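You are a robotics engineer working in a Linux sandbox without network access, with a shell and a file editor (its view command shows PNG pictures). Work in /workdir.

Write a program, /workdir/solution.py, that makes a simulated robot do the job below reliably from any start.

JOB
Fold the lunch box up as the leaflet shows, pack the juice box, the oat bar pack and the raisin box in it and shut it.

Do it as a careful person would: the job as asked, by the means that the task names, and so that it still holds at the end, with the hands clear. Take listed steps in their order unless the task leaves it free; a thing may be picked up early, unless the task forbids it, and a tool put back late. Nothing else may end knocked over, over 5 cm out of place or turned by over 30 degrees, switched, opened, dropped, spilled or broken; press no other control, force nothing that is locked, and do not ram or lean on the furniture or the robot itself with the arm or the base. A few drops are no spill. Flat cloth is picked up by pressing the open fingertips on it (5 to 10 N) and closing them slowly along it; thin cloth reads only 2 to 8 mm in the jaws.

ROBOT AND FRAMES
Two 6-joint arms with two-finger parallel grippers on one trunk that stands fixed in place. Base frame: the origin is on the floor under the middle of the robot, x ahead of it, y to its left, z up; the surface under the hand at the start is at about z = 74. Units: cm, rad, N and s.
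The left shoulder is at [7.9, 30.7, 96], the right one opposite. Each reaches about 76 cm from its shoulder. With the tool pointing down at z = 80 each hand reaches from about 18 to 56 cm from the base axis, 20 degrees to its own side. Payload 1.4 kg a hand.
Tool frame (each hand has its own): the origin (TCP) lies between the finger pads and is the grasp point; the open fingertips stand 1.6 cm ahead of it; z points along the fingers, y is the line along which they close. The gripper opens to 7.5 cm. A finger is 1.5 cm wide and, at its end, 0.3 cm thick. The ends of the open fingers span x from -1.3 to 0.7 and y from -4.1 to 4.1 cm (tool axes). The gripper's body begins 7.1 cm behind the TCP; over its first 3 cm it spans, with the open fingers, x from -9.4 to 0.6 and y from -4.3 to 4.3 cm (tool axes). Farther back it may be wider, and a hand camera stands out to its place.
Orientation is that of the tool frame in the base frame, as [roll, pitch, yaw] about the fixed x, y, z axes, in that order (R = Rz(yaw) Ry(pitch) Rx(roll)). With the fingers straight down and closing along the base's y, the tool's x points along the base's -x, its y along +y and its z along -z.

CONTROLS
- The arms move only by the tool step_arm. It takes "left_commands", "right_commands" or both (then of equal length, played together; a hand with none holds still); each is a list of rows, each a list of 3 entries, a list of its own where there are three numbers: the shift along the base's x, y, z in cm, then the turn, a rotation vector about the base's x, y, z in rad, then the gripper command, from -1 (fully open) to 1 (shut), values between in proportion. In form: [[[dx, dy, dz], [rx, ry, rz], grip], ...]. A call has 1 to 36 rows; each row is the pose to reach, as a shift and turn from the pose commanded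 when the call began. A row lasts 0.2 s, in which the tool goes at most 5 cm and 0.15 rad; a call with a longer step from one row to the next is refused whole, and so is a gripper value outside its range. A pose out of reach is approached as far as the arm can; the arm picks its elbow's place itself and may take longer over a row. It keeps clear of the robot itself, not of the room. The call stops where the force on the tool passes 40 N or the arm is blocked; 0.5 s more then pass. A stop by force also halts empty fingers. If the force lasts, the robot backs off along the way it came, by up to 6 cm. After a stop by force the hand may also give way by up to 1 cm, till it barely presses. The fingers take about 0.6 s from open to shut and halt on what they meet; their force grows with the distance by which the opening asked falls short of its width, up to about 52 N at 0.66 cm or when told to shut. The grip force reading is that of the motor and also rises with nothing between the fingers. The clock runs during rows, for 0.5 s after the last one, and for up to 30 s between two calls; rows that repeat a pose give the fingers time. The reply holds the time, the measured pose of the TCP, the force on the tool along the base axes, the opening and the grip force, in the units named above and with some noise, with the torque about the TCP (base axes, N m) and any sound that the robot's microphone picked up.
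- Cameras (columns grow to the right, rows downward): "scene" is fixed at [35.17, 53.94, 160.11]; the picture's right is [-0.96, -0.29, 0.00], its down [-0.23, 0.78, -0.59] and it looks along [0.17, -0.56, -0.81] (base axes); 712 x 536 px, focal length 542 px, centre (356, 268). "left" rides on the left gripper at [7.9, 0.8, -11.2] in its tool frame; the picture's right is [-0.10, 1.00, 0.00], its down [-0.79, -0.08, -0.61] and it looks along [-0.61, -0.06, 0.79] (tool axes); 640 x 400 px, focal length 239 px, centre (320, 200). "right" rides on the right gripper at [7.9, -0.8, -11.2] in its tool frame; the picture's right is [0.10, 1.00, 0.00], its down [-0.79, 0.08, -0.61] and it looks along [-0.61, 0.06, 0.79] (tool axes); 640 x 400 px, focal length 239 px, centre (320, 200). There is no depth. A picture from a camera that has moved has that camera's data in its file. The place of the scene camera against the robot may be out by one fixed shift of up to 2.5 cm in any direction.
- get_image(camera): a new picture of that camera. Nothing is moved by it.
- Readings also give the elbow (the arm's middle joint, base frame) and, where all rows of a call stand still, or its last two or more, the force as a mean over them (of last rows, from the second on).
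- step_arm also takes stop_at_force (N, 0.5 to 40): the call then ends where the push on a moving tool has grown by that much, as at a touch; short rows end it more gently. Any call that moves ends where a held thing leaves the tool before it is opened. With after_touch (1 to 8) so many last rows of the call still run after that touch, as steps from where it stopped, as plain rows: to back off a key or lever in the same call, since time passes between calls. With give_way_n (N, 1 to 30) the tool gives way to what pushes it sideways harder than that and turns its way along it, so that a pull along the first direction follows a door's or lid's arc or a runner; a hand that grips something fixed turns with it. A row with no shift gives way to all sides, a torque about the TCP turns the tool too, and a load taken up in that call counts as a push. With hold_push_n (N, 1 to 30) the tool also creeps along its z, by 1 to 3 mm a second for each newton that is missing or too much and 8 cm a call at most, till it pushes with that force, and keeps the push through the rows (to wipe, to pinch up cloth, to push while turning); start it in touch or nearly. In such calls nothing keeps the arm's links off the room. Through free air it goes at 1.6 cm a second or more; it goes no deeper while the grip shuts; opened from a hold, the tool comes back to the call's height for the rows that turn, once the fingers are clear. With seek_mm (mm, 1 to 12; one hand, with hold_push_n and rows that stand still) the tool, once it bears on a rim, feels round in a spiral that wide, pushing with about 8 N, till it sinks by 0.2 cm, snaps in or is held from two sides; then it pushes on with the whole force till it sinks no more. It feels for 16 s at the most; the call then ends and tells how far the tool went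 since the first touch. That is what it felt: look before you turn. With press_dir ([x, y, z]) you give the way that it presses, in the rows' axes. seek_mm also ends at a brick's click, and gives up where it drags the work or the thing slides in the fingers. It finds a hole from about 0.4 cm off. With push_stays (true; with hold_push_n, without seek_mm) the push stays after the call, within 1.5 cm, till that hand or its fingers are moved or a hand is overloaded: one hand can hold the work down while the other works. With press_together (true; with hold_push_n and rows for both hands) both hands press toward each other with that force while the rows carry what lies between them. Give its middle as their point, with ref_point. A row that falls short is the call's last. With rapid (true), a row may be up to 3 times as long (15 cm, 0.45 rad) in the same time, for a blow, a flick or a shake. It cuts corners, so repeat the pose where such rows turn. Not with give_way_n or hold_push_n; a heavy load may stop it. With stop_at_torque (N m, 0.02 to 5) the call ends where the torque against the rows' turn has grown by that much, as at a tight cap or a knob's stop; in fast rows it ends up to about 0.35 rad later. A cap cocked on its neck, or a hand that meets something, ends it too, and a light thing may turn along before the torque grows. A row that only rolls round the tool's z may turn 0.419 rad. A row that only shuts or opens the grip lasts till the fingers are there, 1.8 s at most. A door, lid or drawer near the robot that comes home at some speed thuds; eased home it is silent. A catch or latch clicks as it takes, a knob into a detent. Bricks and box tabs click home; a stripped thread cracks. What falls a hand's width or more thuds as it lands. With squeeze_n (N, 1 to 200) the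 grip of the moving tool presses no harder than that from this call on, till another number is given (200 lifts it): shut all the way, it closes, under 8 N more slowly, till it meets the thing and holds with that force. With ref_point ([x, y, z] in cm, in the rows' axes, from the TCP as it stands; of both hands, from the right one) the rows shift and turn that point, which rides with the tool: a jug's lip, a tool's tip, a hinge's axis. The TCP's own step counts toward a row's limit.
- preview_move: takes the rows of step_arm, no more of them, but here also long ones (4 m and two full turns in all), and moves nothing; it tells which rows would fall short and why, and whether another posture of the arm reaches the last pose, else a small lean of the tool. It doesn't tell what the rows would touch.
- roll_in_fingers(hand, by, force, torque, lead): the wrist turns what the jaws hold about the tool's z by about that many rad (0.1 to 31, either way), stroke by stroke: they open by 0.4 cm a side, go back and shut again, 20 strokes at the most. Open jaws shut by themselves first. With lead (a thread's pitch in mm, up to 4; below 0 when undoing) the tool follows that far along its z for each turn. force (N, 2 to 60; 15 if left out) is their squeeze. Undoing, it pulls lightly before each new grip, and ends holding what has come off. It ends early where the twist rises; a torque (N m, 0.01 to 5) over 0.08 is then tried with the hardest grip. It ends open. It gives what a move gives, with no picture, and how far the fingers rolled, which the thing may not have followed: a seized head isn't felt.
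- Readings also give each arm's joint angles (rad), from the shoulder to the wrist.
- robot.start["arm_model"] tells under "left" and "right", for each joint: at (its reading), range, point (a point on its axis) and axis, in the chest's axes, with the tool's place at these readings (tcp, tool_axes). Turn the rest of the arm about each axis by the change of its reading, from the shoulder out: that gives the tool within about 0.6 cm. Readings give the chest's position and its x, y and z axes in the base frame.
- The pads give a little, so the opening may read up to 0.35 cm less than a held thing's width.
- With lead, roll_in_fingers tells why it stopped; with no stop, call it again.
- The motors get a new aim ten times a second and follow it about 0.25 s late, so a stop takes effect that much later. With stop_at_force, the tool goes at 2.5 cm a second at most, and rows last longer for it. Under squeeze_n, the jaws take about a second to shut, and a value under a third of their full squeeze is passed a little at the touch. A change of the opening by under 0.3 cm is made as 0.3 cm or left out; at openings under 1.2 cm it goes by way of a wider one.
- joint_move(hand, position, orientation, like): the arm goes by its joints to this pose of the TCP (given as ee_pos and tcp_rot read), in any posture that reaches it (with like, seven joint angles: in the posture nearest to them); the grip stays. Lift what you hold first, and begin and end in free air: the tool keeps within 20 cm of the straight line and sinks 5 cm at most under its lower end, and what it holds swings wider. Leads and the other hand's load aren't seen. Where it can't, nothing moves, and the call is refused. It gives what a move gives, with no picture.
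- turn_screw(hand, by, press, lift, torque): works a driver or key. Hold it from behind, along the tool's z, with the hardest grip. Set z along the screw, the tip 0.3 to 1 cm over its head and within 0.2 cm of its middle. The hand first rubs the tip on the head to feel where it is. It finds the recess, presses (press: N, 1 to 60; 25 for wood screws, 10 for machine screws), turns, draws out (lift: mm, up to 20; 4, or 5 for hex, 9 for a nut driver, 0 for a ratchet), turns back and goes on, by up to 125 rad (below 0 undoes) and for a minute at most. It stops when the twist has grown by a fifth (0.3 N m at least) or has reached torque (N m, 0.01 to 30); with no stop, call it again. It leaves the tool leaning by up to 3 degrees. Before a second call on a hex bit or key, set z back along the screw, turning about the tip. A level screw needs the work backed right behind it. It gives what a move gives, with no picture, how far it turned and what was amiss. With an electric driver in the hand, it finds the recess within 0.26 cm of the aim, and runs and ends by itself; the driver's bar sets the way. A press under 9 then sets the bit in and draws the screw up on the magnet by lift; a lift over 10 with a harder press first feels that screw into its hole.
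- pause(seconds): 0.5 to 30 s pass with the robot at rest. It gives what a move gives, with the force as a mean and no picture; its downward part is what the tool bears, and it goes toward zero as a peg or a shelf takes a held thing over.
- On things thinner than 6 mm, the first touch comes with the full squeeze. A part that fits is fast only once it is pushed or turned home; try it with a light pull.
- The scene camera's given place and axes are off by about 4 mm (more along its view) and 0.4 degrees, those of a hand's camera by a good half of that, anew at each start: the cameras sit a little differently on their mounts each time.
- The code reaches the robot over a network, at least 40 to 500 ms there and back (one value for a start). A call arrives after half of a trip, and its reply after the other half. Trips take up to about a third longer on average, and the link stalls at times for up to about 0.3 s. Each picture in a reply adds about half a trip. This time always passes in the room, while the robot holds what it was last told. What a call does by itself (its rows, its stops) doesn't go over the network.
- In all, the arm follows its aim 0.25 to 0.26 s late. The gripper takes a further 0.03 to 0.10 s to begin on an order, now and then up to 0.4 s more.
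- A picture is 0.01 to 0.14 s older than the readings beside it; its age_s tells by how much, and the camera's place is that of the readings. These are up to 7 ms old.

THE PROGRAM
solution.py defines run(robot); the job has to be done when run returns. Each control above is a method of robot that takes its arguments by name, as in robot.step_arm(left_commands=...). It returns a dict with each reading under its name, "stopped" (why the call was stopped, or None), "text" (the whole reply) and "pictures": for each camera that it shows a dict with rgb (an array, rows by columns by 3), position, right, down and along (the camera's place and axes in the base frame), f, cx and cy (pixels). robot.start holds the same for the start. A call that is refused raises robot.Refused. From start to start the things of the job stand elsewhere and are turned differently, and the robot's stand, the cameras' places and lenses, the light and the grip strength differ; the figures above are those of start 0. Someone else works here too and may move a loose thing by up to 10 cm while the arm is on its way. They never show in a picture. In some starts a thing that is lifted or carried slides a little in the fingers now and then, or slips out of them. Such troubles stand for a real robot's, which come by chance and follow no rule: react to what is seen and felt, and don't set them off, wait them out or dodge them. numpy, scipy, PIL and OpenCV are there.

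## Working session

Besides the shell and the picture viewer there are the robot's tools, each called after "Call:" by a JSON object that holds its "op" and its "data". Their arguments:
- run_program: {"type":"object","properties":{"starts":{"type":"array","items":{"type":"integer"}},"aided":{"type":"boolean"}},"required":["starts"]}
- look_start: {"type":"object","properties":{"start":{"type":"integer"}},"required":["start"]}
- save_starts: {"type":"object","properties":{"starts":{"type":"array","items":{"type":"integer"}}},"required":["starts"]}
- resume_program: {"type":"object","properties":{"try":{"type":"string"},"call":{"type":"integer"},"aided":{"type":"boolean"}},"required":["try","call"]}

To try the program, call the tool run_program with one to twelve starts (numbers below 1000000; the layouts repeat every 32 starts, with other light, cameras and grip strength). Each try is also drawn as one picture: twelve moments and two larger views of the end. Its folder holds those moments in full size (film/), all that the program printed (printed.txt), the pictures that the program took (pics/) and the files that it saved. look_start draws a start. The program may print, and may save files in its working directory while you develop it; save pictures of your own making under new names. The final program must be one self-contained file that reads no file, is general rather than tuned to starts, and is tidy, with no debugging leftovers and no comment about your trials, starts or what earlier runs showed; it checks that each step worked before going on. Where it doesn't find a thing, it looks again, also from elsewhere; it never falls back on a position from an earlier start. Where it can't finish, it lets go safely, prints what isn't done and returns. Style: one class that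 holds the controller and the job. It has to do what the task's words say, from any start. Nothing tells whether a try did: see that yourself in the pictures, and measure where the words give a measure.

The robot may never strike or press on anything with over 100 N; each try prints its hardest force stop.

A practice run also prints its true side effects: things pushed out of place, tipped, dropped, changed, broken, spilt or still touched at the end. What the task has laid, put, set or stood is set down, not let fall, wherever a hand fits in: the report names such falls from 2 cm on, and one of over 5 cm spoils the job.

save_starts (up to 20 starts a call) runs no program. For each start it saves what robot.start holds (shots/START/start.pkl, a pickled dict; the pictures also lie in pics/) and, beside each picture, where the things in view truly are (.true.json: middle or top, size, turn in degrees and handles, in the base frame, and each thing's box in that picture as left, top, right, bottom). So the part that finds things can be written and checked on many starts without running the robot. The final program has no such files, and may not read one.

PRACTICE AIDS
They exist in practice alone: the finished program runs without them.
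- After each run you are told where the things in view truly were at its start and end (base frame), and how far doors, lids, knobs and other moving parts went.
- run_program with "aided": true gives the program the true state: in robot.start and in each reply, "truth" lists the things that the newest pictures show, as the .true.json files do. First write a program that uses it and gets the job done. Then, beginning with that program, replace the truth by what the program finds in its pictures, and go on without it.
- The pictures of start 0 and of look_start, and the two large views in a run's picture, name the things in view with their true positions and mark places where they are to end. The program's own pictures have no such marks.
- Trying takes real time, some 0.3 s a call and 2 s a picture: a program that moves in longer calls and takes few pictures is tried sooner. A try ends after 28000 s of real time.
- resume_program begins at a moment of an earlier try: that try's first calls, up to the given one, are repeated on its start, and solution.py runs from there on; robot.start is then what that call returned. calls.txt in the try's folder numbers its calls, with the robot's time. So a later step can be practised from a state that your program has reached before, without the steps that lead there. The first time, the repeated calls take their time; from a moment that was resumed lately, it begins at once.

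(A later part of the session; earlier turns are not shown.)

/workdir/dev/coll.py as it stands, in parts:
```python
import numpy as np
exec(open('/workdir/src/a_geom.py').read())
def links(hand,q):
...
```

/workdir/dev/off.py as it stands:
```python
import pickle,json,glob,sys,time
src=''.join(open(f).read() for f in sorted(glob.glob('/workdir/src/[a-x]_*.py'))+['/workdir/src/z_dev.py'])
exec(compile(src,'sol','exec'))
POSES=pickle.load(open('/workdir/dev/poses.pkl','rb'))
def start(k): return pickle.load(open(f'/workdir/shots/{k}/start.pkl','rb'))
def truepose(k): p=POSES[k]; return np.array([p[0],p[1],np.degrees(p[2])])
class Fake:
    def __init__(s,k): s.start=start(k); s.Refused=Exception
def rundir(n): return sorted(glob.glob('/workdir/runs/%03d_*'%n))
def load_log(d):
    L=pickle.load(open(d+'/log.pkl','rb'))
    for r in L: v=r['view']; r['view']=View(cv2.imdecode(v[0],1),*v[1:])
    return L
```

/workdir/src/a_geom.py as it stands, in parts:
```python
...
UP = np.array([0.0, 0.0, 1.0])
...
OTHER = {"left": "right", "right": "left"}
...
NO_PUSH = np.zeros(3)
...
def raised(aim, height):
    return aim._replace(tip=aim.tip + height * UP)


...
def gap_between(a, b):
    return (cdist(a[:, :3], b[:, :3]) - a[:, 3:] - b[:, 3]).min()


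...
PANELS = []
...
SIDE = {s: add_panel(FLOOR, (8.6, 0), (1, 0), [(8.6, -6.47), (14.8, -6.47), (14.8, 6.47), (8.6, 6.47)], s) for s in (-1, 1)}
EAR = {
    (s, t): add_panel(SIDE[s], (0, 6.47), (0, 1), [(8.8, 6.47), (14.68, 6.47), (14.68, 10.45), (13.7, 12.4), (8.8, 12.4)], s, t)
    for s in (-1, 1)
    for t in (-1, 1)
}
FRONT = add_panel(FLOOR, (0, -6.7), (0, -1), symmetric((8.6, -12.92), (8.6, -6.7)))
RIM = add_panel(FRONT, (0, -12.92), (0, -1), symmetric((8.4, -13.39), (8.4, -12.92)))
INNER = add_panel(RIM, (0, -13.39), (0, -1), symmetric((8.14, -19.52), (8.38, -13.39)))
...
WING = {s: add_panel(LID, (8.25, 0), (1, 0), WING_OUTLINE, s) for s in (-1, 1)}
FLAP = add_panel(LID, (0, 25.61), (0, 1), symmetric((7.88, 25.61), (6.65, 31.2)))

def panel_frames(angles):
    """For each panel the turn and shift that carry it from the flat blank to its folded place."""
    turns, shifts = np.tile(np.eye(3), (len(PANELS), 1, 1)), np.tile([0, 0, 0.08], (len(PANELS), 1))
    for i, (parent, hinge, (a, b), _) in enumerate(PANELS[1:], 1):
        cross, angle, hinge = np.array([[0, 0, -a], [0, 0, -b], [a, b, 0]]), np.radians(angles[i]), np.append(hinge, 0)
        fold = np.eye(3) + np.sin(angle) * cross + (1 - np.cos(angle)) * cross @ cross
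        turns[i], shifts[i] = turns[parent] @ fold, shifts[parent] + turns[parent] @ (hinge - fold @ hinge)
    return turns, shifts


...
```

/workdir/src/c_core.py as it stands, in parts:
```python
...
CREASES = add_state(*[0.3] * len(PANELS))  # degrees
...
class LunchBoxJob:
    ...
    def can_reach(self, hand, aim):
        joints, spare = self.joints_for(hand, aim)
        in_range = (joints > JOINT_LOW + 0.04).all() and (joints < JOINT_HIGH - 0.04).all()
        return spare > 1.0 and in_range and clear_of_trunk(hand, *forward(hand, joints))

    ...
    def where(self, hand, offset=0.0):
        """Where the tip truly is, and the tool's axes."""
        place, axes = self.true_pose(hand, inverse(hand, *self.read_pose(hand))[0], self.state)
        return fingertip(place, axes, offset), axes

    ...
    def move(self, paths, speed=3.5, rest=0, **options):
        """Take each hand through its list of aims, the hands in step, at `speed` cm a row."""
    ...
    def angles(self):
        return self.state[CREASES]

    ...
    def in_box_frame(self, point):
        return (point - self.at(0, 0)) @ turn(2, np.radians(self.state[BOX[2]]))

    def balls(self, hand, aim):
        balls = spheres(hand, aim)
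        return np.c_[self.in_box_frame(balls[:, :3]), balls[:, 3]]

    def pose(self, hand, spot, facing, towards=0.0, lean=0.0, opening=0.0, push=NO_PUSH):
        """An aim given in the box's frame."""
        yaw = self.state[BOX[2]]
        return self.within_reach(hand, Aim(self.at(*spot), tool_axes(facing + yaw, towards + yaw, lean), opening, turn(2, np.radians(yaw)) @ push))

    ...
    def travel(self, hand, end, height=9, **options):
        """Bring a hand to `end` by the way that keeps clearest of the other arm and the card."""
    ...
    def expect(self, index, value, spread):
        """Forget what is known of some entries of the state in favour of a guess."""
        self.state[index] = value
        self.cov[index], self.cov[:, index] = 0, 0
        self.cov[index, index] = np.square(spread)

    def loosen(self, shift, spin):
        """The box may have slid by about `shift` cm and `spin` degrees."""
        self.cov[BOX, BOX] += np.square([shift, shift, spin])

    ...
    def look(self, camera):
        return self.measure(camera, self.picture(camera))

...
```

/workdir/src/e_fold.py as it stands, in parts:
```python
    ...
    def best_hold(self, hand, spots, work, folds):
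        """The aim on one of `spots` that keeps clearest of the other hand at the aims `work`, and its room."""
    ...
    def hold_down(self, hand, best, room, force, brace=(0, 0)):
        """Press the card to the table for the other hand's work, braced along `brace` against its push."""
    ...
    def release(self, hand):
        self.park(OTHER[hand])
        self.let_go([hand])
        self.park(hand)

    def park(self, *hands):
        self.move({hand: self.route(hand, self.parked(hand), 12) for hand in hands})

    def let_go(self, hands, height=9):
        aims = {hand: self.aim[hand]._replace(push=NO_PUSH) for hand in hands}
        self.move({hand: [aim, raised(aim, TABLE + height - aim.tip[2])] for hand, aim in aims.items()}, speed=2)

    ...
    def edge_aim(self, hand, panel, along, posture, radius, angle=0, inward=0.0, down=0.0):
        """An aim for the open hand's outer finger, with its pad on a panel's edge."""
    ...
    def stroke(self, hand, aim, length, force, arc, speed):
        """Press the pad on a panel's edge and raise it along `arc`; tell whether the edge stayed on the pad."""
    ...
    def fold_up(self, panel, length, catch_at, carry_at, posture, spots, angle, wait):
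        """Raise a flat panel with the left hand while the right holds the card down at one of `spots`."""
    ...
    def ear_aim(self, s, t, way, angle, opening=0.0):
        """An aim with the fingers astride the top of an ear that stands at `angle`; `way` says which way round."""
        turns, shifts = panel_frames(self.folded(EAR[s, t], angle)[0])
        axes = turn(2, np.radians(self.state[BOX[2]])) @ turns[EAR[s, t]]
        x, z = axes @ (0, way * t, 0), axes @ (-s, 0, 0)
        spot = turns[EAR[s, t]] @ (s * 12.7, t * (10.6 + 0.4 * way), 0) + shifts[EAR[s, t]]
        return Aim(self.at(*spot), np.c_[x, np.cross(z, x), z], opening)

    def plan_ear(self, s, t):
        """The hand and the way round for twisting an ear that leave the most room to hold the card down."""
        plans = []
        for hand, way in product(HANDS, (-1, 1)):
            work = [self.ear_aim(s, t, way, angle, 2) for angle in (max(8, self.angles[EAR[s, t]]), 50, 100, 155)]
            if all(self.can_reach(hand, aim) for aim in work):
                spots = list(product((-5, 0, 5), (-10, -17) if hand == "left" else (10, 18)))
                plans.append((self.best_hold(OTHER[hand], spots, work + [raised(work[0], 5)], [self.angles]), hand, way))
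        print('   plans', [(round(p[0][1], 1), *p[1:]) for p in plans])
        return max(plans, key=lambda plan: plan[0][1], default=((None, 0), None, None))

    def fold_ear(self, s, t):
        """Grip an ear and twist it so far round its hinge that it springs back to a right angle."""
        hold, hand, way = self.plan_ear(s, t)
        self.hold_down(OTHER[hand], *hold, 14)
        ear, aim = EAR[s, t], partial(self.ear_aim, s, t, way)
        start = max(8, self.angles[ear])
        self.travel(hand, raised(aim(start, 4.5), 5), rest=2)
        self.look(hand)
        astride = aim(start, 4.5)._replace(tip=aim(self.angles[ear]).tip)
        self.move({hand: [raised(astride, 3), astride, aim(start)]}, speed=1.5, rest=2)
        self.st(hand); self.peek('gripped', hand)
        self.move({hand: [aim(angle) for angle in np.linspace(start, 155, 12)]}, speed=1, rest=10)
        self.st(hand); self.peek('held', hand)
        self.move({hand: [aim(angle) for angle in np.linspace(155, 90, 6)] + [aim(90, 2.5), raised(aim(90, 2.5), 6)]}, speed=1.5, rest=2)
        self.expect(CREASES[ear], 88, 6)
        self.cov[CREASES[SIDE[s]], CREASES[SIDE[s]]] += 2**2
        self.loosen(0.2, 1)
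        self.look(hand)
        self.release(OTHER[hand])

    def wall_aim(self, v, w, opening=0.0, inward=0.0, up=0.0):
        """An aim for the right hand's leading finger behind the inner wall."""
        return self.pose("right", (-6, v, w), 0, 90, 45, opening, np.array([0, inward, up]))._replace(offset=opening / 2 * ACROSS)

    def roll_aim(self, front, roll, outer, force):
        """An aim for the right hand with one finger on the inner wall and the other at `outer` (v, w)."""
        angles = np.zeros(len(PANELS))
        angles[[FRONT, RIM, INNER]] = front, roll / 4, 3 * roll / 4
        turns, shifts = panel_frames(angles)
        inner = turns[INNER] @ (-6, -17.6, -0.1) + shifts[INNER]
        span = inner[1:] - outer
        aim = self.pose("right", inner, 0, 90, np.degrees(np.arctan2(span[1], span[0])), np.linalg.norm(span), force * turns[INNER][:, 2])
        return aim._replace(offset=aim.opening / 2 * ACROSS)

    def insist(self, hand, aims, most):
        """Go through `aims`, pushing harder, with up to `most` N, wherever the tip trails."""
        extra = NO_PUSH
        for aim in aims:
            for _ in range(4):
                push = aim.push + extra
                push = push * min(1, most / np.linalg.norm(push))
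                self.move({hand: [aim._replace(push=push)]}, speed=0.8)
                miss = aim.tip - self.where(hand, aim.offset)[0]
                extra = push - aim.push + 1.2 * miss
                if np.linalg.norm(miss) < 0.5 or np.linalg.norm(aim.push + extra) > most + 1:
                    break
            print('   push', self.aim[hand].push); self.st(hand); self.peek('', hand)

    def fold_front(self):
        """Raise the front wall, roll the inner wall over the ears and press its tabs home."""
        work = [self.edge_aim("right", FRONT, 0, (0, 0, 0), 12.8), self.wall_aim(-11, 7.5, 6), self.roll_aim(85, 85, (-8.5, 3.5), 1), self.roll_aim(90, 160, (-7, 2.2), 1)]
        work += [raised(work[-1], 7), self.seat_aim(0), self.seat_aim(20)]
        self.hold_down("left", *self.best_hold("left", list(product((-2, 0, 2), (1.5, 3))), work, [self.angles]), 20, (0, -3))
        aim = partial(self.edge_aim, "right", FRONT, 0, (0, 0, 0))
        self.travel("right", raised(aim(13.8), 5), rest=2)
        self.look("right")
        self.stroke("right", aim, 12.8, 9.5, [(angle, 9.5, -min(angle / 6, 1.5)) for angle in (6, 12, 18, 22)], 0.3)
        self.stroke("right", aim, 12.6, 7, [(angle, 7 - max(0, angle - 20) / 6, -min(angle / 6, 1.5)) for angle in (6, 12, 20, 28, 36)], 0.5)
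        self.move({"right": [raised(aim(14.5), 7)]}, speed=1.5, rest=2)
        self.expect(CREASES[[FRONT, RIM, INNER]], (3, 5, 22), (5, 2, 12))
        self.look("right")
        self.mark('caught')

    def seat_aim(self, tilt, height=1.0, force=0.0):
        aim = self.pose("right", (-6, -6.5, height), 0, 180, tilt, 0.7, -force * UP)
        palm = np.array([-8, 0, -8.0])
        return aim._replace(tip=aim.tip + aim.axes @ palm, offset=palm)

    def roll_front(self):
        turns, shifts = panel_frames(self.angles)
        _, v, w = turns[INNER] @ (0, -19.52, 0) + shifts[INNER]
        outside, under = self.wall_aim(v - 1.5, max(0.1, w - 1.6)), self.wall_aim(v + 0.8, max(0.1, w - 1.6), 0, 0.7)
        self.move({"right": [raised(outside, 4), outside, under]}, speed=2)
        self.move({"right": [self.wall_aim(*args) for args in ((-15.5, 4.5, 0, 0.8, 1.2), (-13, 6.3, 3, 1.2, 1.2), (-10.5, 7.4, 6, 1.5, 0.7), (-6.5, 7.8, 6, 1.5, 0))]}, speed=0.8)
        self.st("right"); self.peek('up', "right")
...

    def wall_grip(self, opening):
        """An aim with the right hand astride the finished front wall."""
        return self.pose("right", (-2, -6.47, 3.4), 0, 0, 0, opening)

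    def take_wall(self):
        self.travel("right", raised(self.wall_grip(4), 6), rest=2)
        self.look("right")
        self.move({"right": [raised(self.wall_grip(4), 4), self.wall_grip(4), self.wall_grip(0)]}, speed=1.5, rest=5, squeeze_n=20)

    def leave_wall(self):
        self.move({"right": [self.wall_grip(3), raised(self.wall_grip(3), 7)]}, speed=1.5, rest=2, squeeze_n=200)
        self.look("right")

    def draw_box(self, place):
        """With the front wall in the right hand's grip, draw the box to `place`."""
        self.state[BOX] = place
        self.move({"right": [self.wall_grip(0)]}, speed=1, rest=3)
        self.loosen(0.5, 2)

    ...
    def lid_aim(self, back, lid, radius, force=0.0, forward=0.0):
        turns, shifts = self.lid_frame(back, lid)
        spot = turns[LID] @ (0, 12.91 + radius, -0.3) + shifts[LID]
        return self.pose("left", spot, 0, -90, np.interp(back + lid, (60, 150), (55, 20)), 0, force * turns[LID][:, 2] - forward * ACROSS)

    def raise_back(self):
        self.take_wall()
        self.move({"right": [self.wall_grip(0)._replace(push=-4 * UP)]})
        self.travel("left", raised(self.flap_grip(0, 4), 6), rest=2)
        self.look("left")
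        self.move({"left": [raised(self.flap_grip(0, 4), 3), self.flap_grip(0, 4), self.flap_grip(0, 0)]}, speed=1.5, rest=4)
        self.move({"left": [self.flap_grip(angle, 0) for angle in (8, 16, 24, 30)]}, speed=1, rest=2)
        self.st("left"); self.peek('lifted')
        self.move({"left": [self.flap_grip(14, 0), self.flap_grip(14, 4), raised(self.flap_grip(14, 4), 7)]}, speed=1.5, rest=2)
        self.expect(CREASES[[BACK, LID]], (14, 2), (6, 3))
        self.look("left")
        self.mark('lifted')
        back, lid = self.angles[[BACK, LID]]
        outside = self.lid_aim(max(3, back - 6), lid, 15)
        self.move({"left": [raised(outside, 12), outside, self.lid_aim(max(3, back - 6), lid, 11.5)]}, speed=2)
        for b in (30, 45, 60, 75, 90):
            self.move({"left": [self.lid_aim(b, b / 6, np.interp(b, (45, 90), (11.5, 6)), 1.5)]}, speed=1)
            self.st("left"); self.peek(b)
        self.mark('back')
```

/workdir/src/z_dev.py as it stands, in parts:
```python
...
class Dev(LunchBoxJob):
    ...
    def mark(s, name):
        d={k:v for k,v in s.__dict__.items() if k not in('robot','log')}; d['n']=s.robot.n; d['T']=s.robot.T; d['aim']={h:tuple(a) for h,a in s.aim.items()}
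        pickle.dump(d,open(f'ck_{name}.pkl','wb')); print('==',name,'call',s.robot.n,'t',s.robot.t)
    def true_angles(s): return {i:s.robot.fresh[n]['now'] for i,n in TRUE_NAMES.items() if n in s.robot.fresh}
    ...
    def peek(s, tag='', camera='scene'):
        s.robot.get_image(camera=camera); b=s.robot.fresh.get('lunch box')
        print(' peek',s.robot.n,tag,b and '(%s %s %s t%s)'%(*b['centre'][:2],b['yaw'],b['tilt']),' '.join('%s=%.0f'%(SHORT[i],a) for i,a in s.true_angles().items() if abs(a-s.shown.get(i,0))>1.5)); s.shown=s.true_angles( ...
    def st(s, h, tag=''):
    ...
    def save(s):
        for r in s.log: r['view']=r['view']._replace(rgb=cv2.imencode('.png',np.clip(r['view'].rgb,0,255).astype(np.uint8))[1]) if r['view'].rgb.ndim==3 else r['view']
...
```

Call:
{"op": "resume_program", "data": {"try": "073_start22", "call": 306, "aided": true}}

```text
start 22: the program ran to its end; ended at 826 s after 29 calls; force stops 0; side effects: lunch box front is still touched; lunch box inner is still touched; picture: runs/074_start22/film.png
truly, at the start (base frame, cm): lunch box middle [38.9, 14.1, 74.1], turned 13.0 degrees; juice box middle [52.2, -18.5, 75.5], turned -35.0 degrees; lunch box inside top [38.9, 14.2, 74.2], turned 13.0 degrees; oat bar pack middle [36.4, -24.3, 74.9], turned -127.0 degrees; raisin box middle [22.9, -16.9, 75.0], turned 37.0 degrees; lunch box left side middle [27.5, 11.4, 74.1], turned to -0.0 degrees (shut 90.0, open 0.0); lunch box left front ear middle [29.6, 2.3, 74.1], turned to -0.0 degrees (shut 90.0, open 0.0); lunch box left back ear middle [25.4, 20.6, 74.1], turned to 0.0 degrees (shut 90.0, open 0.0); lunch box front wall middle [41.1, 4.5, 74.1], turned to -0.0 degrees (shut 90.0, open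 0.0); lunch box back wall middle [36.7, 23.6, 74.1], turned to -0.0 degrees (shut 90.0, open 0.0); lunch box wall top middle [41.9, 1.2, 74.1], turned to -0.0 degrees (shut 90.0, open 0.0); lunch box inner wall middle [42.6, -2.0, 74.1], turned to -0.0 degrees (shut 90.0, open 0.0); lunch box right side middle [50.3, 16.7, 74.1], turned to -0.0 degrees (shut 90.0, open 0.0); lunch box left lid wing middle [24.2, 30.8, 74.1], turned to 0.0 degrees (shut 90.0, open 0.0); lunch box lid middle [34.6, 32.8, 74.1], turned to 0.0 degrees (shut 90.0, open 0.0); lunch box right front ear middle [52.4, 7.5, 74.1], turned to -0.0 degrees (shut 90.0, open 0.0)
truly, at the end (base frame, cm): lunch box middle [39.1, 0.3, 74.1], turned -1.0 degrees; juice box middle [52.2, -18.5, 75.5], turned -35.0 degrees; lunch box inside top [39.1, 0.5, 74.2], turned -1.0 degrees; oat bar pack middle [36.4, -24.3, 74.9], turned -127.0 degrees; raisin box middle [22.9, -16.9, 75.0], turned 37.0 degrees; lunch box inner wall middle [38.9, -6.0, 77.3], turned to 91.8 degrees (shut 90.0, open 0.0); lunch box front wall middle [38.9, -6.4, 77.2], turned to 89.6 degrees (shut 90.0, open 0.0); lunch box wall top middle [38.9, -6.2, 80.3], turned to 88.6 degrees (shut 90.0, open 0.0); lunch box left front ear middle [33.2, -6.1, 77.2], turned to 89.6 degrees (shut 90.0, open 0.0); lunch box left side middle [30.4, 0.5, 77.3], turned to 89.2 degrees (shut 90.0, open 0.0); lunch box left back ear middle [33.5, 7.1, 77.3], turned to 85.9 degrees (shut 90.0, open 0.0); lunch box right back ear middle [45.0, 7.5, 77.3], turned to 73.0 degrees (shut 90.0, open 0.0); lunch box right side middle [47.7, 0.1, 77.3], turned to 89.2 degrees (shut 90.0, open 0.0); lunch box back wall middle [39.2, 10.2, 74.1], turned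 to -1.2 degrees (shut 90.0, open 0.0); lunch box lid middle [39.4, 19.6, 74.8], turned to 7.4 degrees (shut 90.0, open 0.0); lunch box left lid wing middle [31.5, 19.8, 77.2], turned to 97.2 degrees (shut 90.0, open 0.0)
truly, parts that move: lunch box left side turns from 90 (shut) to 0 (open) degrees: -0 at the start, -0 to 89.3 on the way, 89.2 at the end; lunch box left front ear turns from 90 (shut) to 0 (open) degrees: -0 at the start, -0 to 90 on the way, 89.6 at the end; lunch box left back ear turns from 90 (shut) to 0 (open) degrees: 0 at the start, 0 to 86.1 on the way, 85.9 at the end; lunch box front wall turns from 90 (shut) to 0 (open) degrees: -0 at the start, -0 to 90.4 on the way, 89.6 at the end; lunch box back wall turns from 90 (shut) to 0 (open) degrees: -0 at the start, -1.2 to 0.2 on the way, -1.2 at the end; lunch box wall top turns from 90 (shut) to 0 (open) degrees: -0 at the start, -0 to 90.1 on the way, 88.6 at the end; lunch box inner wall turns from 90 (shut) to 0 (open) degrees: -0 at the start, -0 to 91.8 on the way, 91.8 at the end; lunch box right side turns from 90 (shut) to 0 (open) degrees: -0 at the start, -0 to 89.3 on the way, 89.2 at the end
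 look 308 r 242/291 box [38.9  0.2 -0.5] (38.8 0.3 -1.0 t0) 
 look 312 l 185/229 box [38.9  0.2 -0.5] (38.9 0.2 -1.0 t0) 
    l aim [-2.  19.4 13.2] err [-0.   1.1 -0.6] F [-0.2, 2.3, -1.6] w 0.13
 peek 315 lifted (39.1 0.6 -1.0 t4) Ef-=90 R=89 L=24 Fl=99
 look 317 l 164/196 box [38.9  0.3 -0.5] (39.1 0.5 -1.0 t1) B=-0 L=4 Fl=101
== lifted call 317 t 803.0
    l aim [-0.  21.7  9.5] err [-0.1 -0.3  0.6] F [2.3, 1.2, -1.5] w 0.0
 peek 320 30 (39.0 0.3 -1.0 t0) Eb-=86 Eb+=73 L=8 Fl=104
    l aim [ 0.  18.3 13.4] err [-0.  -0.3  0.4] F [1.9, 0.7, -1.8] w 0.0
 peek 322 45 (39.0 0.3 -1.0 t0) 
    l aim [ 0.  13.4 14.4] err [-0.1 -0.3  0.3] F [-0.3, 0.0, -1.2] w 0.0
 peek 324 60 (39.0 0.3 -1.0 t0) I=92
    l aim [ 0.   8.9 13.9] err [-0.1 -0.4  0.2] F [0.1, 0.1, -1.0] w 0.0
 peek 326 75 (39.0 0.3 -1.0 t0) 
    l aim [-0.   5.4 12.2] err [-0.  -0.3  0.2] F [-0.8, 0.5, 1.4] w 0.0
 peek 328 90 (39.0 0.3 -1.0 t0) 
== back call 328 t 820.5
    l aim [ 0.   3.5 12.5] err [-0.1 -0.9  0.2] F [1.2, 0.9, 0.8] w 0.0
 peek 330 30 (39.0 0.3 -1.0 t0) 
    l aim [-0.   2.  11.5] err [-0.1 -0.7 -0. ] F [-0.4, 0.0, 0.0] w 0.0
 peek 332 45 (39.0 0.3 -1.0 t0) 
    l aim [ 0.   1.1 10.6] err [-0.  -0.4 -0.2] F [2.5, 1.2, -0.1] w 0.0
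 peek 334 55 (39.1 0.3 -1.0 t0) 
 peek 335  (39.1 0.3 -1.0 t0)
```

```bash
cd /workdir; python3 - <<'E'
p='src/e_fold.py'; s=open(p).read()
a=s.index('    def fold_ear('); b=s.index('    def wall_aim(')
s=s[:a]+'''    def fold_ear(self, s, t):
        hold, hand, way = self.plan_ear(s, t)
        self.hold_down(OTHER[hand], *hold, 14)
        self.twist_ear(hand, s, t, way)
        self.release(OTHER[hand])

    def twist_ear(self, hand, s, t, way):
        """Grip an ear and twist it so far round its hinge that it springs back to a right angle."""
        ear, aim, farthest = EAR[s, t], partial(self.ear_aim, s, t, way), 162 + 4 * t
        start = max(8, self.angles[ear])
        self.travel(hand, raised(aim(start, 4.5), 5), rest=2)
        self.look(hand)
        astride = aim(start, 4.5)._replace(tip=aim(self.angles[ear]).tip)
        self.move({hand: [raised(astride, 3), astride, aim(start)]}, speed=1.5, rest=2)
        self.st(hand); self.peek('gripped', hand)
        self.move({hand: [aim(angle) for angle in np.linspace(start, farthest, 12)]}, speed=1, rest=10)
        self.st(hand); self.peek('held', hand)
        self.move({hand: [aim(angle) for angle in np.linspace(farthest, 90, 6)] + [aim(90, 2.5), raised(aim(90, 2.5), 6)]}, speed=1.5, rest=2)
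        self.expect(CREASES[ear], 90, 6)
        self.cov[CREASES[SIDE[s]], CREASES[SIDE[s]]] += 2**2
        self.loosen(0.2, 1)
        self.look(hand)

'''+s[b:]
s=s.replace('''    def raise_back(self):
        self.take_wall()
        self.move({"right": [self.wall_grip(0)._replace(push=-4 * UP)]})
''','''    def raise_back(self):
''')
open(p,'w').write(s)
E
cd dev; cat > t14.py <<'E'
exec(open('off.py').read())
j=Dev(Fake(22),'/workdir/runs/073_start22/ck_flap.pkl')
r=j.balls('right',j.wall_grip(0))
for s in (-1,1):
  for way in (-1,1):
    w=[j.ear_aim(s,1,way,a,2) for a in (70,100,166)]
    print(s,way,[j.can_reach('left',a) for a in w],[round(gap_between(j.balls('left',a),r),1) for a in w])
E
python3 t14.py
```

```text
-1 -1 [np.True_, np.True_, np.True_] [np.float64(1.3), np.float64(-2.9), np.float64(-4.9)]
-1 1 [np.True_, np.False_, np.False_] [np.float64(2.4), np.float64(1.9), np.float64(-2.8)]
1 -1 [np.False_, np.False_, np.True_] [np.float64(0.9), np.float64(-3.4), np.float64(-7.4)]
1 1 [np.True_, np.True_, np.True_] [np.float64(0.4), np.float64(0.3), np.float64(-3.6)]
```

```bash
cd /workdir; python3 - <<'E'
p='src/e_fold.py'; s=open(p).read()
s=s.replace('''                spots = list(product((-5, 0, 5), (-10, -17) if hand == "left" else (10, 18)))
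''','''                spots = list(product((-5, 0, 5), (10, 18) if hand == "right" else (-10, -17) if self.angles[FRONT] < 45 else ()))
''').replace("if all(self.can_reach(hand, aim) for aim in work):\n                spots","if all(self.can_reach(hand, aim) for aim in work):\n                spots")
s=s.replace('''    def raise_back(self):
''','''    def raise_back(self):
        self.take_wall()
        self.move({"right": [self.wall_grip(0)._replace(push=-4 * UP)]})
''')
s=s.replace("self.peek('lifted')","self.peek('lifted', 'right')").replace("self.peek(b)","self.peek(b, 'right')")
open(p,'w').write(s)
E
cat > dev/f4.py <<'E'
def run(robot):
    j=Dev(robot,'/workdir/runs/073_start22/ck_flap.pkl'); j.use_truth=True; j.edge=19; h='left'
    try:
        j.fold_ear(1,1); j.mark('ear')
        j.raise_back()
        for L in (30,45,55):
            j.move({h:[j.lid_aim(90,L,7,2.5,1)]},speed=1); j.st(h); j.peek(L,'right')
        j.peek()
    except Failed as e: print('FAILED',e)
    finally: j.save()
E
./mk f4
```

```text
(no output)
```

Call:
{"op": "resume_program", "data": {"try": "073_start22", "call": 306, "aided": true}}

```text
start 22: the program ran to its end; ended at 776 s after 0 calls; force stops 0; side effects: none; picture: runs/075_start22/film.png
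truly, at the start (base frame, cm): lunch box middle [38.9, 14.1, 74.1], turned 13.0 degrees; juice box middle [52.2, -18.5, 75.5], turned -35.0 degrees; lunch box inside top [38.9, 14.2, 74.2], turned 13.0 degrees; oat bar pack middle [36.4, -24.3, 74.9], turned -127.0 degrees; raisin box middle [22.9, -16.9, 75.0], turned 37.0 degrees; lunch box left side middle [27.5, 11.4, 74.1], turned to -0.0 degrees (shut 90.0, open 0.0); lunch box left front ear middle [29.6, 2.3, 74.1], turned to -0.0 degrees (shut 90.0, open 0.0); lunch box left back ear middle [25.4, 20.6, 74.1], turned to 0.0 degrees (shut 90.0, open 0.0); lunch box front wall middle [41.1, 4.5, 74.1], turned to -0.0 degrees (shut 90.0, open 0.0); lunch box back wall middle [36.7, 23.6, 74.1], turned to -0.0 degrees (shut 90.0, open 0.0); lunch box wall top middle [41.9, 1.2, 74.1], turned to -0.0 degrees (shut 90.0, open 0.0); lunch box inner wall middle [42.6, -2.0, 74.1], turned to -0.0 degrees (shut 90.0, open 0.0); lunch box right side middle [50.3, 16.7, 74.1], turned to -0.0 degrees (shut 90.0, open 0.0); lunch box left lid wing middle [24.2, 30.8, 74.1], turned to 0.0 degrees (shut 90.0, open 0.0); lunch box lid middle [34.6, 32.8, 74.1], turned to 0.0 degrees (shut 90.0, open 0.0); lunch box right front ear middle [52.4, 7.5, 74.1], turned to -0.0 degrees (shut 90.0, open 0.0)
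truly, at the end (base frame, cm): lunch box middle [38.8, 0.3, 74.1], turned -1.0 degrees; juice box middle [52.2, -18.5, 75.5], turned -35.0 degrees; oat bar pack middle [36.4, -24.3, 74.9], turned -127.0 degrees; raisin box middle [22.9, -16.9, 75.0], turned 37.0 degrees; lunch box lid flap middle [39.3, 25.2, 76.7], turned to 103.8 degrees (shut 90.0, open 0.0); lunch box left lid wing middle [31.2, 20.0, 76.4], turned to 97.3 degrees (shut 90.0, open 0.0); lunch box lid middle [39.2, 19.5, 74.1], turned to 0.0 degrees (shut 90.0, open 0.0); lunch box right lid wing middle [47.1, 19.8, 76.4], turned to 98.2 degrees (shut 90.0, open 0.0); lunch box left back ear middle [33.3, 7.0, 77.2], turned to 86.0 degrees (shut 90.0, open 0.0); lunch box back wall middle [39.0, 10.1, 74.1], turned to -0.0 degrees (shut 90.0, open 0.0); lunch box wall top middle [38.7, -6.2, 80.3], turned to 88.6 degrees (shut 90.0, open 0.0); lunch box front wall middle [38.7, -6.5, 77.2], turned to 89.6 degrees (shut 90.0, open 0.0); lunch box inner wall middle [38.7, -5.9, 77.3], turned to 90.7 degrees (shut 90.0, open 0.0); lunch box right back ear middle [44.8, 7.5, 77.2], turned to 72.5 degrees (shut 90.0, open 0.0)
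truly, parts that move: lunch box left side turns from 90 (shut) to 0 (open) degrees: -0 at the start, -0 to -0 on the way, -0 at the end; lunch box left front ear turns from 90 (shut) to 0 (open) degrees: -0 at the start, -0 to -0 on the way, -0 at the end; lunch box left back ear turns from 90 (shut) to 0 (open) degrees: 0 at the start, 0 to 86 on the way, 86 at the end; lunch box front wall turns from 90 (shut) to 0 (open) degrees: -0 at the start, -0 to 89.6 on the way, 89.6 at the end; lunch box back wall turns from 90 (shut) to 0 (open) degrees: -0 at the start, -0 to -0 on the way, -0 at the end; lunch box wall top turns from 90 (shut) to 0 (open) degrees: -0 at the start, -0 to 88.6 on the way, 88.6 at the end; lunch box inner wall turns from 90 (shut) to 0 (open) degrees: -0 at the start, -0 to 90.7 on the way, 90.7 at the end; lunch box right side turns from 90 (shut) to 0 (open) degrees: -0 at the start, -0 to -0 on the way, -0 at the end
   plans [(0, 'left', 1)]
   pin None
FAILED there is no room to hold the card down
```

```bash
cd /workdir; python3 - <<'E'
p='src/e_fold.py'; s=open(p).read()
a=s.index('    def insist('); b=s.index('    def wall_grip(')
s=s[:a]+'''    def insist(self, hand, aims, most):
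        """Go through `aims`, pushing harder, with up to `most` N, wherever the tip trails."""
        extra = NO_PUSH
        for aim in aims:
            for _ in range(4):
                push = aim.push + extra
                push = push * min(1, most / np.linalg.norm(push))
                self.move({hand: [aim._replace(push=push)]}, speed=0.8)
                miss = aim.tip - self.where(hand, aim.offset)[0]
                extra = push - aim.push + 1.2 * miss
                if np.linalg.norm(miss) < 0.5 or np.linalg.norm(aim.push + extra) > most + 1:
                    break
            self.st(hand, self.aim[hand].push); self.peek('', hand)

    def fold_front(self):
        """Raise the front wall, roll the inner wall over the ears and press its tabs home."""
        work = [self.edge_aim("right", FRONT, 0, (0, 0, 0), 12.8), self.wall_aim(-6.5, 7.8, 6)] + [self.roll_aim(*step) for step in ROLL[:3]]
        sweep = [self.front_angles(90, roll) for roll in (30, 60, 90)]
        self.hold_down("left", *self.best_hold("left", list(product((-3, -1, 1), (1.5, 2.5))), work, sweep), 20, (0, -3))
        self.catch_front()
        self.mark('caught')
        self.raise_front()
        self.insist("right", [self.roll_aim(*step) for step in ROLL[:3]], 8)
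        self.let_go(["left"], 14)
        self.park("left")
        self.insist("right", [self.roll_aim(*step) for step in ROLL[3:]], 8)
        self.mark('rolled')
        self.seat_tabs()

    def catch_front(self):
        aim = partial(self.edge_aim, "right", FRONT, 0, (0, 0, 0))
        self.travel("right", raised(aim(13.8), 5), rest=2)
        self.look("right")
        self.stroke("right", aim, 12.8, 9.5, [(angle, 9.5, -min(angle / 6, 1.5)) for angle in (6, 12, 18, 22)], 0.3)
        self.stroke("right", aim, 12.6, 7, [(angle, 7 - max(0, angle - 20) / 6, -min(angle / 6, 1.5)) for angle in (6, 12, 20, 28, 36)], 0.5)
        self.move({"right": [raised(aim(14.5), 7)]}, speed=1.5, rest=2)
        self.expect(CREASES[[FRONT, RIM, INNER]], (3, 5, 22), (5, 2, 12))
        self.look("right")

    def raise_front(self):
        """Get a finger under the inner wall's edge and push it up till the front wall stands at the ears."""
        turns, shifts = panel_frames(self.angles)
        _, v, w = turns[INNER] @ (0, -19.52, 0) + shifts[INNER]
        outside, under = self.wall_aim(v - 1.5, max(0.1, w - 1.6)), self.wall_aim(v + 0.8, max(0.1, w - 1.6), 0, 0.7)
        self.move({"right": [raised(outside, 4), outside, under]}, speed=2)
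        self.move({"right": [self.wall_aim(*step) for step in ((-15.5, 4.5, 0, 0.8, 1.2), (-13, 6.3, 3, 1.2, 1.2), (-10.5, 7.4, 6, 1.5, 0.7), (-6.5, 7.8, 6, 1.5, 0))]}, speed=0.8)
        self.st("right"); self.peek('up', "right")

    def seat_aim(self, tilt, force=0.0, opening=0.0):
        """An aim with the right hand astride the rolled wall, tilted so that its palm bears on the rim."""
        aim = self.pose("right", (-6, -6.5, 0.8), 0, 180, tilt, opening, -force * UP)
        palm = np.array([-8, 0, -8.0])
        return aim._replace(tip=aim.tip + aim.axes @ palm, offset=palm)

    def seat_tabs(self):
        """Pinch the walls lightly, which brings the tabs over their slots, and press on the rim till they click."""
        self.sounds = ""
        self.move({"right": [self.seat_aim(4, 0, 1.2), self.seat_aim(4)]}, speed=1, rest=6, squeeze_n=3)
        self.st("right"); self.peek('pinch', "right")
        for force in (10, 16, 22, 26):
            self.move({"right": [self.seat_aim(22, self.aim["right"].push[2] * -1), self.seat_aim(22, force)]}, speed=1, rest=3)
            self.st("right"); self.peek(force, "right")
            if "click" in self.sounds:
                break
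        self.move({"right": [self.seat_aim(22), self.seat_aim(22, 0, 3), raised(self.seat_aim(22, 0, 3), 10)]}, speed=1.5, rest=2, squeeze_n=200)
        self.expect(CREASES[[FRONT, RIM, INNER]], 90, 1)
        self.loosen(0.6, 1.5)
        self.look("right")

'''+s[b:]
s=s.replace('''    def roll_aim(self, front, roll, outer, force):
        """An aim for the right hand with one finger on the inner wall and the other at `outer` (v, w)."""
        angles = np.zeros(len(PANELS))
        angles[[FRONT, RIM, INNER]] = front, roll / 4, 3 * roll / 4
        turns, shifts = panel_frames(angles)
''','''    def front_angles(self, front, roll):
        angles = self.angles.copy()
        angles[[FRONT, RIM, INNER]] = front, roll / 4, 3 * roll / 4
        return angles

    def roll_aim(self, front, roll, outer, force):
        """An aim for the right hand with one finger on the inner wall and the other at `outer` (v, w)."""
        turns, shifts = panel_frames(self.front_angles(front, roll))
''')
open(p,'w').write(s)
p='src/a_geom.py'; s=open(p).read()
s=s.replace('''

def panel_frames(''','''
# Rolling the inner wall over: the front wall's angle, the roll, the outer finger's place (v, w) and the push.
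ROLL = [(78, 70, (-9.3, 4), 1), (82, 85, (-8.7, 3.5), 2), (85, 100, (-8.2, 3.3), 2), (87, 115, (-8, 3.2), 2), (88, 130, (-7.6, 2.8), 2), (89, 145, (-7.3, 2.5), 2), (90, 160, (-7, 2.2), 1)]


def panel_frames(''',1)
open(p,'w').write(s)
E
cat > dev/f4.py <<'E'
def run(robot):
    j=Dev(robot,'/workdir/runs/062_start22/ck_slid.pkl'); j.use_truth=True; j.edge=19; h='left'
    try:
        j.fold_front(); j.mark('front')
        j.take_wall(); j.draw_box((39,0,0)); j.leave_wall(); j.park('right'); j.mark('moved')
        j.quiet=True; j.st=lambda *a:0
        j.fold_up(WING[1],5.52,21.4,21.4,(-90,-90,20),list(product((-4,-2,0),(14.5,17,20))),148,1); del j.st; j.mark('w1'); j.st=lambda *a:0
        j.fold_up(WING[-1],5.52,21.4,22,(90,-90,15),list(product((4,2,0),(14.5,17,20))),142,1); del j.st; j.mark('w2'); j.st=lambda *a:0
        j.fold_up(FLAP,5.59,0,0,(0,0,20),list(product((-3,0,3),(14,16))),175,15); del j.st; j.mark('flap')
        j.raise_back()
    except Failed as e: print('FAILED',e)
    finally: j.save()
E
./mk f4
```

```text
(no output)
```

Call:
{"op": "resume_program", "data": {"try": "062_start22", "call": 164, "aided": true}}

```text
start 22: the program ran to its end; ended at 520 s after 44 calls; force stops 1, the hardest at 40 N; side effects: lunch box left front ear is still touched; picture: runs/076_start22/film.png
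truly, at the start (base frame, cm): lunch box middle [38.9, 14.1, 74.1], turned 13.0 degrees; juice box middle [52.2, -18.5, 75.5], turned -35.0 degrees; lunch box inside top [38.9, 14.2, 74.2], turned 13.0 degrees; oat bar pack middle [36.4, -24.3, 74.9], turned -127.0 degrees; raisin box middle [22.9, -16.9, 75.0], turned 37.0 degrees; lunch box left side middle [27.5, 11.4, 74.1], turned to -0.0 degrees (shut 90.0, open 0.0); lunch box left front ear middle [29.6, 2.3, 74.1], turned to -0.0 degrees (shut 90.0, open 0.0); lunch box left back ear middle [25.4, 20.6, 74.1], turned to 0.0 degrees (shut 90.0, open 0.0); lunch box front wall middle [41.1, 4.5, 74.1], turned to -0.0 degrees (shut 90.0, open 0.0); lunch box back wall middle [36.7, 23.6, 74.1], turned to -0.0 degrees (shut 90.0, open 0.0); lunch box wall top middle [41.9, 1.2, 74.1], turned to -0.0 degrees (shut 90.0, open 0.0); lunch box inner wall middle [42.6, -2.0, 74.1], turned to -0.0 degrees (shut 90.0, open 0.0); lunch box right side middle [50.3, 16.7, 74.1], turned to -0.0 degrees (shut 90.0, open 0.0); lunch box left lid wing middle [24.2, 30.8, 74.1], turned to 0.0 degrees (shut 90.0, open 0.0); lunch box lid middle [34.6, 32.8, 74.1], turned to 0.0 degrees (shut 90.0, open 0.0); lunch box right front ear middle [52.4, 7.5, 74.1], turned to -0.0 degrees (shut 90.0, open 0.0)
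truly, at the end (base frame, cm): lunch box middle [40.2, 5.4, 74.2], turned 1.0 degrees; juice box middle [52.2, -18.5, 75.5], turned -35.0 degrees; lunch box inside top [40.2, 5.5, 74.3], turned 1.0 degrees; oat bar pack middle [36.4, -24.3, 74.9], turned -127.0 degrees; raisin box middle [22.9, -16.9, 75.0], turned 37.0 degrees; lunch box left front ear middle [33.4, -1.2, 78.1], turned to 89.5 degrees (shut 90.0, open 0.0); lunch box left side middle [30.6, 5.3, 77.1], turned to 70.6 degrees (shut 90.0, open 0.0); lunch box front wall middle [40.3, -4.4, 74.2], turned to 0.4 degrees (shut 90.0, open 0.0); lunch box wall top middle [40.3, -7.8, 74.3], turned to 0.6 degrees (shut 90.0, open 0.0); lunch box inner wall middle [40.4, -11.1, 74.4], turned to 0.6 degrees (shut 90.0, open 0.0); lunch box right front ear middle [46.1, -1.2, 77.4], turned to 85.5 degrees (shut 90.0, open 0.0); lunch box left back ear middle [33.3, 12.0, 78.0], turned to 86.3 degrees (shut 90.0, open 0.0); lunch box right side middle [49.0, 5.5, 77.3], turned to 86.5 degrees (shut 90.0, open 0.0); lunch box back wall middle [40.1, 15.2, 74.1], turned to -0.0 degrees (shut 90.0, open 0.0); lunch box right back ear middle [46.0, 12.1, 77.4], turned to 86.0 degrees (shut 90.0, open 0.0); lunch box left lid wing middle [29.4, 24.9, 74.1], turned to 0.2 degrees (shut 90.0, open 0.0)
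truly, parts that move: lunch box left side turns from 90 (shut) to 0 (open) degrees: -0 at the start, -0 to 90.1 on the way, 70.6 at the end; lunch box left front ear turns from 90 (shut) to 0 (open) degrees: -0 at the start, -0 to 89.5 on the way, 89.5 at the end; lunch box left back ear turns from 90 (shut) to 0 (open) degrees: 0 at the start, 0 to 87.4 on the way, 86.3 at the end; lunch box front wall turns from 90 (shut) to 0 (open) degrees: -0 at the start, -0 to 0.6 on the way, 0.4 at the end; lunch box back wall turns from 90 (shut) to 0 (open) degrees: -0 at the start, -0.2 to 0.1 on the way, -0 at the end; lunch box wall top turns from 90 (shut) to 0 (open) degrees: -0 at the start, -0.8 to 0.6 on the way, 0.6 at the end; lunch box inner wall turns from 90 (shut) to 0 (open) degrees: -0 at the start, -0.5 to 0.6 on the way, 0.6 at the end; lunch box right side turns from 90 (shut) to 0 (open) degrees: -0 at the start, -0 to 86.5 on the way, 86.5 at the end
   pin (array([1. , 2.5, 0.2]), np.float64(2.59), -29, -64, 34)
    l aim [1.  2.5 0.2] err [-0.3 -0.1 -0.1] F [-0.2, 4.1, 21.4] w 0.0
 look 170 r 113/164 box [38.5  5.   0. ] (38.6 5.1 0.0 t0) S-=89
   stroke 9.5 5.1
    r aim [  0.  -18.3   4.6] err [1.  5.  0.1] F [1.3, 0.2, -1.0] w 7.51
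 peek 174  (38.6 5.1 0.0 t0) S-=89 Eb-=87
   stroke 7 2.2
    r aim [  0.  -16.7   7.1] err [ 0.4  2.2 -0.2] F [-2.2, -0.5, -0.7] w 7.51
 peek 179  (38.6 5.1 0.0 t0) 
 look 182 r 120/171 box [38.6  5.   0. ] (38.6 5.1 0.0 t0) F=0 R=-1 I=-1
== caught call 182 t 483.7
    r aim [-6.  -6.5  7.8] err [-0.1  0.4  0.2] F [-1.5, -0.9, 1.0] w 5.98
 peek 185 up (38.6 5.1 0.0 t0) 
   [-0.   0.5 -0.8] r aim [-6.  -4.4  8.9] err [-0.  -0.  -0.3] F [0.0, -0.4, 0.3] w 6.98
 peek 187  (38.6 5.1 0.0 t0) 
   [ 0.2  0.8 -0.9] r aim [-6.  -3.4  7.7] err [ 0.1  0.  -0.4] F [-1.9, -0.8, 0.3] w 6.98
 peek 190  (38.6 5.1 0.0 t0) 
   [ 0.   0.2 -0.6] r aim [-6.  -2.9  6.5] err [-0.1 -0.1 -0.2] F [-1.3, -0.4, 1.2] w 6.16
 peek 192  (38.6 5.1 0.0 t0) 
   [ 0.2  0.5 -0. ] r aim [-6.  -2.9  5.2] err [ 0.2  0.2 -0.3] F [4.4, 1.5, -1.1] w 5.45
 peek 198  (38.6 5.1 0.0 t0) 
   [-0.1 -0.2  0.6] r aim [-6.  -3.3  4.2] err [0.  0.1 0.1] F [-0.2, 0.0, -0.5] w 4.55
 peek 200  (38.6 5.1 0.0 t0) 
   [-0.1 -0.7  0.8] r aim [-6.  -4.   3.3] err [-0.2 -0.3 -0.1] F [-1.9, -2.3, -0.6] w 3.46
 peek 202  (38.6 5.1 0.0 t0) 
   [-0.2 -0.1  1.4] r aim [-6.  -4.9  2.7] err [-0.1  0.   0.2] F [-1.4, -0.7, 0.9] w 2.16
 peek 205  (38.6 5.1 0.0 t0) 
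== rolled call 205 t 513.8
    r aim [ 2.5 -6.5  8.2] err [ 0.  0. -0.] F [0.2, -0.8, 0.2] w 0.18
 peek 207 pinch (38.6 5.0 0.0 t0) Ef-=90
   ! 208 {'stopped': 'stopped in row 7 (right hand): the force on the tool passed its limit at 40 N (the readings are from after the stop);
FAILED stopped in row 7 (right hand): the force on the tool passed its limit at 40 N (the readings are from after the stop); the commanded pose is now the measured one
```

```bash
cd /workdir; cat > dev/f4.py <<'E'
def run(robot):
    global UNDERCUT
    j=Dev(robot,'/workdir/runs/076_start22/ck_caught.pkl'); j.use_truth=True; j.edge=19; h='right'
    def show(tag):
        j.robot.get_image(camera=h); ta=j.true_angles(); tip,ax=j.where(h,j.aim[h].offset)
        print(tag,'tip',np.round(j.in_box_frame(tip),2).tolist(),'uc %.1f'%np.degrees(np.arcsin(ax[1,2])),'F',j.reading[h+'_wrist_force'],[ta.get(k) for k in (FRONT,RIM,INNER)])
        return j.in_box_frame(tip)[1]>-17
    try:
        for uc,P,down in ((6,9.5,1.5),(12,9.5,3)):
            UNDERCUT=uc
            aim=partial(j.edge_aim,h,FRONT,0,(0,0,0)); L=12.8
            j.move({h:[raised(aim(L+1),1)]})
            j.move({h:[aim(L+1,0,0,down),aim(L-.3,0,0,down)]},speed=.6,rest=1); show('touch')
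            j.move({h:[aim(L-.3,0,P,down)]},speed=.6,rest=1); show('push')
            for a in (0,2,4,6,8,10):
                j.move({h:[aim(L-.3,a,P,-min(a/6,1.5))]},speed=.3,rest=1)
                if show(a): break
            j.move({h:[aim(L-.3,10),raised(aim(L+1.5,20),1)]},speed=1.5); show('off')
    except Failed as e: print('FAILED',e)
E
./mk f4
```

```text
(no output)
```

Call:
{"op": "resume_program", "data": {"try": "076_start22", "call": 182, "aided": true}}

```text
start 22: the program ran to its end; ended at 518 s after 34 calls; force stops 0; side effects: lunch box is still touched; picture: runs/077_start22/film.png
truly, at the start (base frame, cm): lunch box middle [38.9, 14.1, 74.1], turned 13.0 degrees; juice box middle [52.2, -18.5, 75.5], turned -35.0 degrees; lunch box inside top [38.9, 14.2, 74.2], turned 13.0 degrees; oat bar pack middle [36.4, -24.3, 74.9], turned -127.0 degrees; raisin box middle [22.9, -16.9, 75.0], turned 37.0 degrees; lunch box left side middle [27.5, 11.4, 74.1], turned to -0.0 degrees (shut 90.0, open 0.0); lunch box left front ear middle [29.6, 2.3, 74.1], turned to -0.0 degrees (shut 90.0, open 0.0); lunch box left back ear middle [25.4, 20.6, 74.1], turned to 0.0 degrees (shut 90.0, open 0.0); lunch box front wall middle [41.1, 4.5, 74.1], turned to -0.0 degrees (shut 90.0, open 0.0); lunch box back wall middle [36.7, 23.6, 74.1], turned to -0.0 degrees (shut 90.0, open 0.0); lunch box wall top middle [41.9, 1.2, 74.1], turned to -0.0 degrees (shut 90.0, open 0.0); lunch box inner wall middle [42.6, -2.0, 74.1], turned to -0.0 degrees (shut 90.0, open 0.0); lunch box right side middle [50.3, 16.7, 74.1], turned to -0.0 degrees (shut 90.0, open 0.0); lunch box left lid wing middle [24.2, 30.8, 74.1], turned to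 0.0 degrees (shut 90.0, open 0.0); lunch box lid middle [34.6, 32.8, 74.1], turned to 0.0 degrees (shut 90.0, open 0.0); lunch box right front ear middle [52.4, 7.5, 74.1], turned to -0.0 degrees (shut 90.0, open 0.0)
truly, at the end (base frame, cm): lunch box middle [38.6, 5.2, 74.1], turned 0.0 degrees; juice box middle [52.2, -18.5, 75.5], turned -35.0 degrees; lunch box inside top [38.6, 5.3, 74.2], turned 0.0 degrees; oat bar pack middle [36.4, -24.3, 74.9], turned -127.0 degrees; raisin box middle [22.9, -16.9, 75.0], turned 37.0 degrees; lunch box right back ear middle [44.6, 11.8, 77.5], turned to 86.2 degrees (shut 90.0, open 0.0); lunch box back wall middle [38.6, 15.0, 74.1], turned to 0.1 degrees (shut 90.0, open 0.0); lunch box left back ear middle [32.9, 11.8, 77.2], turned to 86.6 degrees (shut 90.0, open 0.0); lunch box inner wall middle [38.6, -11.3, 74.3], turned to 1.6 degrees (shut 90.0, open 0.0); lunch box right side middle [47.5, 5.1, 77.2], turned to 84.1 degrees (shut 90.0, open 0.0); lunch box wall top middle [38.6, -8.0, 74.1], turned to 1.5 degrees (shut 90.0, open 0.0); lunch box left side middle [29.9, 5.2, 77.2], turned to 89.0 degrees (shut 90.0, open 0.0); lunch box front wall middle [38.6, -4.7, 74.1], turned to -0.0 degrees (shut 90.0, open 0.0); lunch box right front ear middle [44.6, -1.5, 77.5], turned to 85.9 degrees (shut 90.0, open 0.0); lunch box left front ear middle [32.9, -1.5, 77.2], turned to 85.9 degrees (shut 90.0, open 0.0); lunch box lid middle [38.6, 24.4, 74.1], turned to -0.1 degrees (shut 90.0, open 0.0)
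truly, parts that move: lunch box left side turns from 90 (shut) to 0 (open) degrees: -0 at the start, -0 to 89 on the way, 89 at the end; lunch box left front ear turns from 90 (shut) to 0 (open) degrees: -0 at the start, -0 to 86 on the way, 85.9 at the end; lunch box left back ear turns from 90 (shut) to 0 (open) degrees: 0 at the start, 0 to 86.7 on the way, 86.6 at the end; lunch box front wall turns from 90 (shut) to 0 (open) degrees: -0 at the start, -0 to 1.6 on the way, -0 at the end; lunch box back wall turns from 90 (shut) to 0 (open) degrees: -0 at the start, -0 to 0.1 on the way, 0.1 at the end; lunch box wall top turns from 90 (shut) to 0 (open) degrees: -0 at the start, -0.8 to 9.9 on the way, 1.5 at the end; lunch box inner wall turns from 90 (shut) to 0 (open) degrees: -0 at the start, -0.5 to 10.2 on the way, 1.6 at the end; lunch box right side turns from 90 (shut) to 0 (open) degrees: -0 at the start, -0 to 84.1 on the way, 84.1 at the end
touch tip [-0.17, -19.9, -0.12] uc 4.9 F [-1.3, -1.0, 2.1] [0.5, -0.6, -0.5]
push tip [-0.25, -18.89, -0.08] uc 6.3 F [0.3, -8.0, 1.7] [0.5, -0.6, -0.5]
0 tip [-0.24, -18.89, -0.08] uc 6.3 F [0.2, -7.8, 0.7] [0.5, -0.6, -0.5]
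2 tip [-0.24, -18.85, 0.21] uc 6.4 F [4.4, -7.4, -1.9] [1.6, -0.4, -0.5]
4 tip [-0.27, -18.83, 0.61] uc 6.5 F [-0.1, -9.9, -1.0] [1.6, 1.5, 1.5]
6 tip [-0.25, -18.75, 1.15] uc 6.6 F [-0.7, -8.1, 0.1] [-0.0, 5.6, 5.8]
8 tip [-0.25, -18.67, 1.62] uc 6.7 F [-1.0, -8.5, 0.5] [-0.0, 7.7, 8.0]
10 tip [-0.23, -18.52, 2.09] uc 6.8 F [-0.6, -7.3, 1.2] [-0.0, 9.9, 10.2]
off tip [-0.06, -20.05, 5.67] uc 5.7 F [-3.0, -1.2, -0.1] [-0.0, -0.1, 0.1]
touch tip [-0.11, -20.44, -0.11] uc 9.4 F [-0.4, -3.1, 3.7] [-0.0, -0.1, 0.1]
push tip [-0.18, -18.87, -0.04] uc 12.4 F [-1.1, -9.1, 3.7] [-0.0, -0.1, 0.1]
0 tip [-0.17, -18.85, -0.02] uc 12.5 F [1.2, -8.4, 0.6] [-0.0, -0.1, 0.1]
2 tip [-0.19, -18.83, 0.07] uc 12.5 F [-0.1, -9.1, -1.2] [0.4, 0.1, 0.1]
4 tip [-0.15, -18.81, 0.73] uc 12.5 F [-0.3, -9.4, -0.3] [-0.0, 3.2, 3.4]
6 tip [0.63, -14.14, 2.27] uc 21.6 F [0.3, -0.4, 0.0] [-0.0, 1.5, 1.6]
off tip [0.04, -20.16, 5.77] uc 12.1 F [3.3, 0.8, -1.2] [-0.0, 1.5, 1.6]
```

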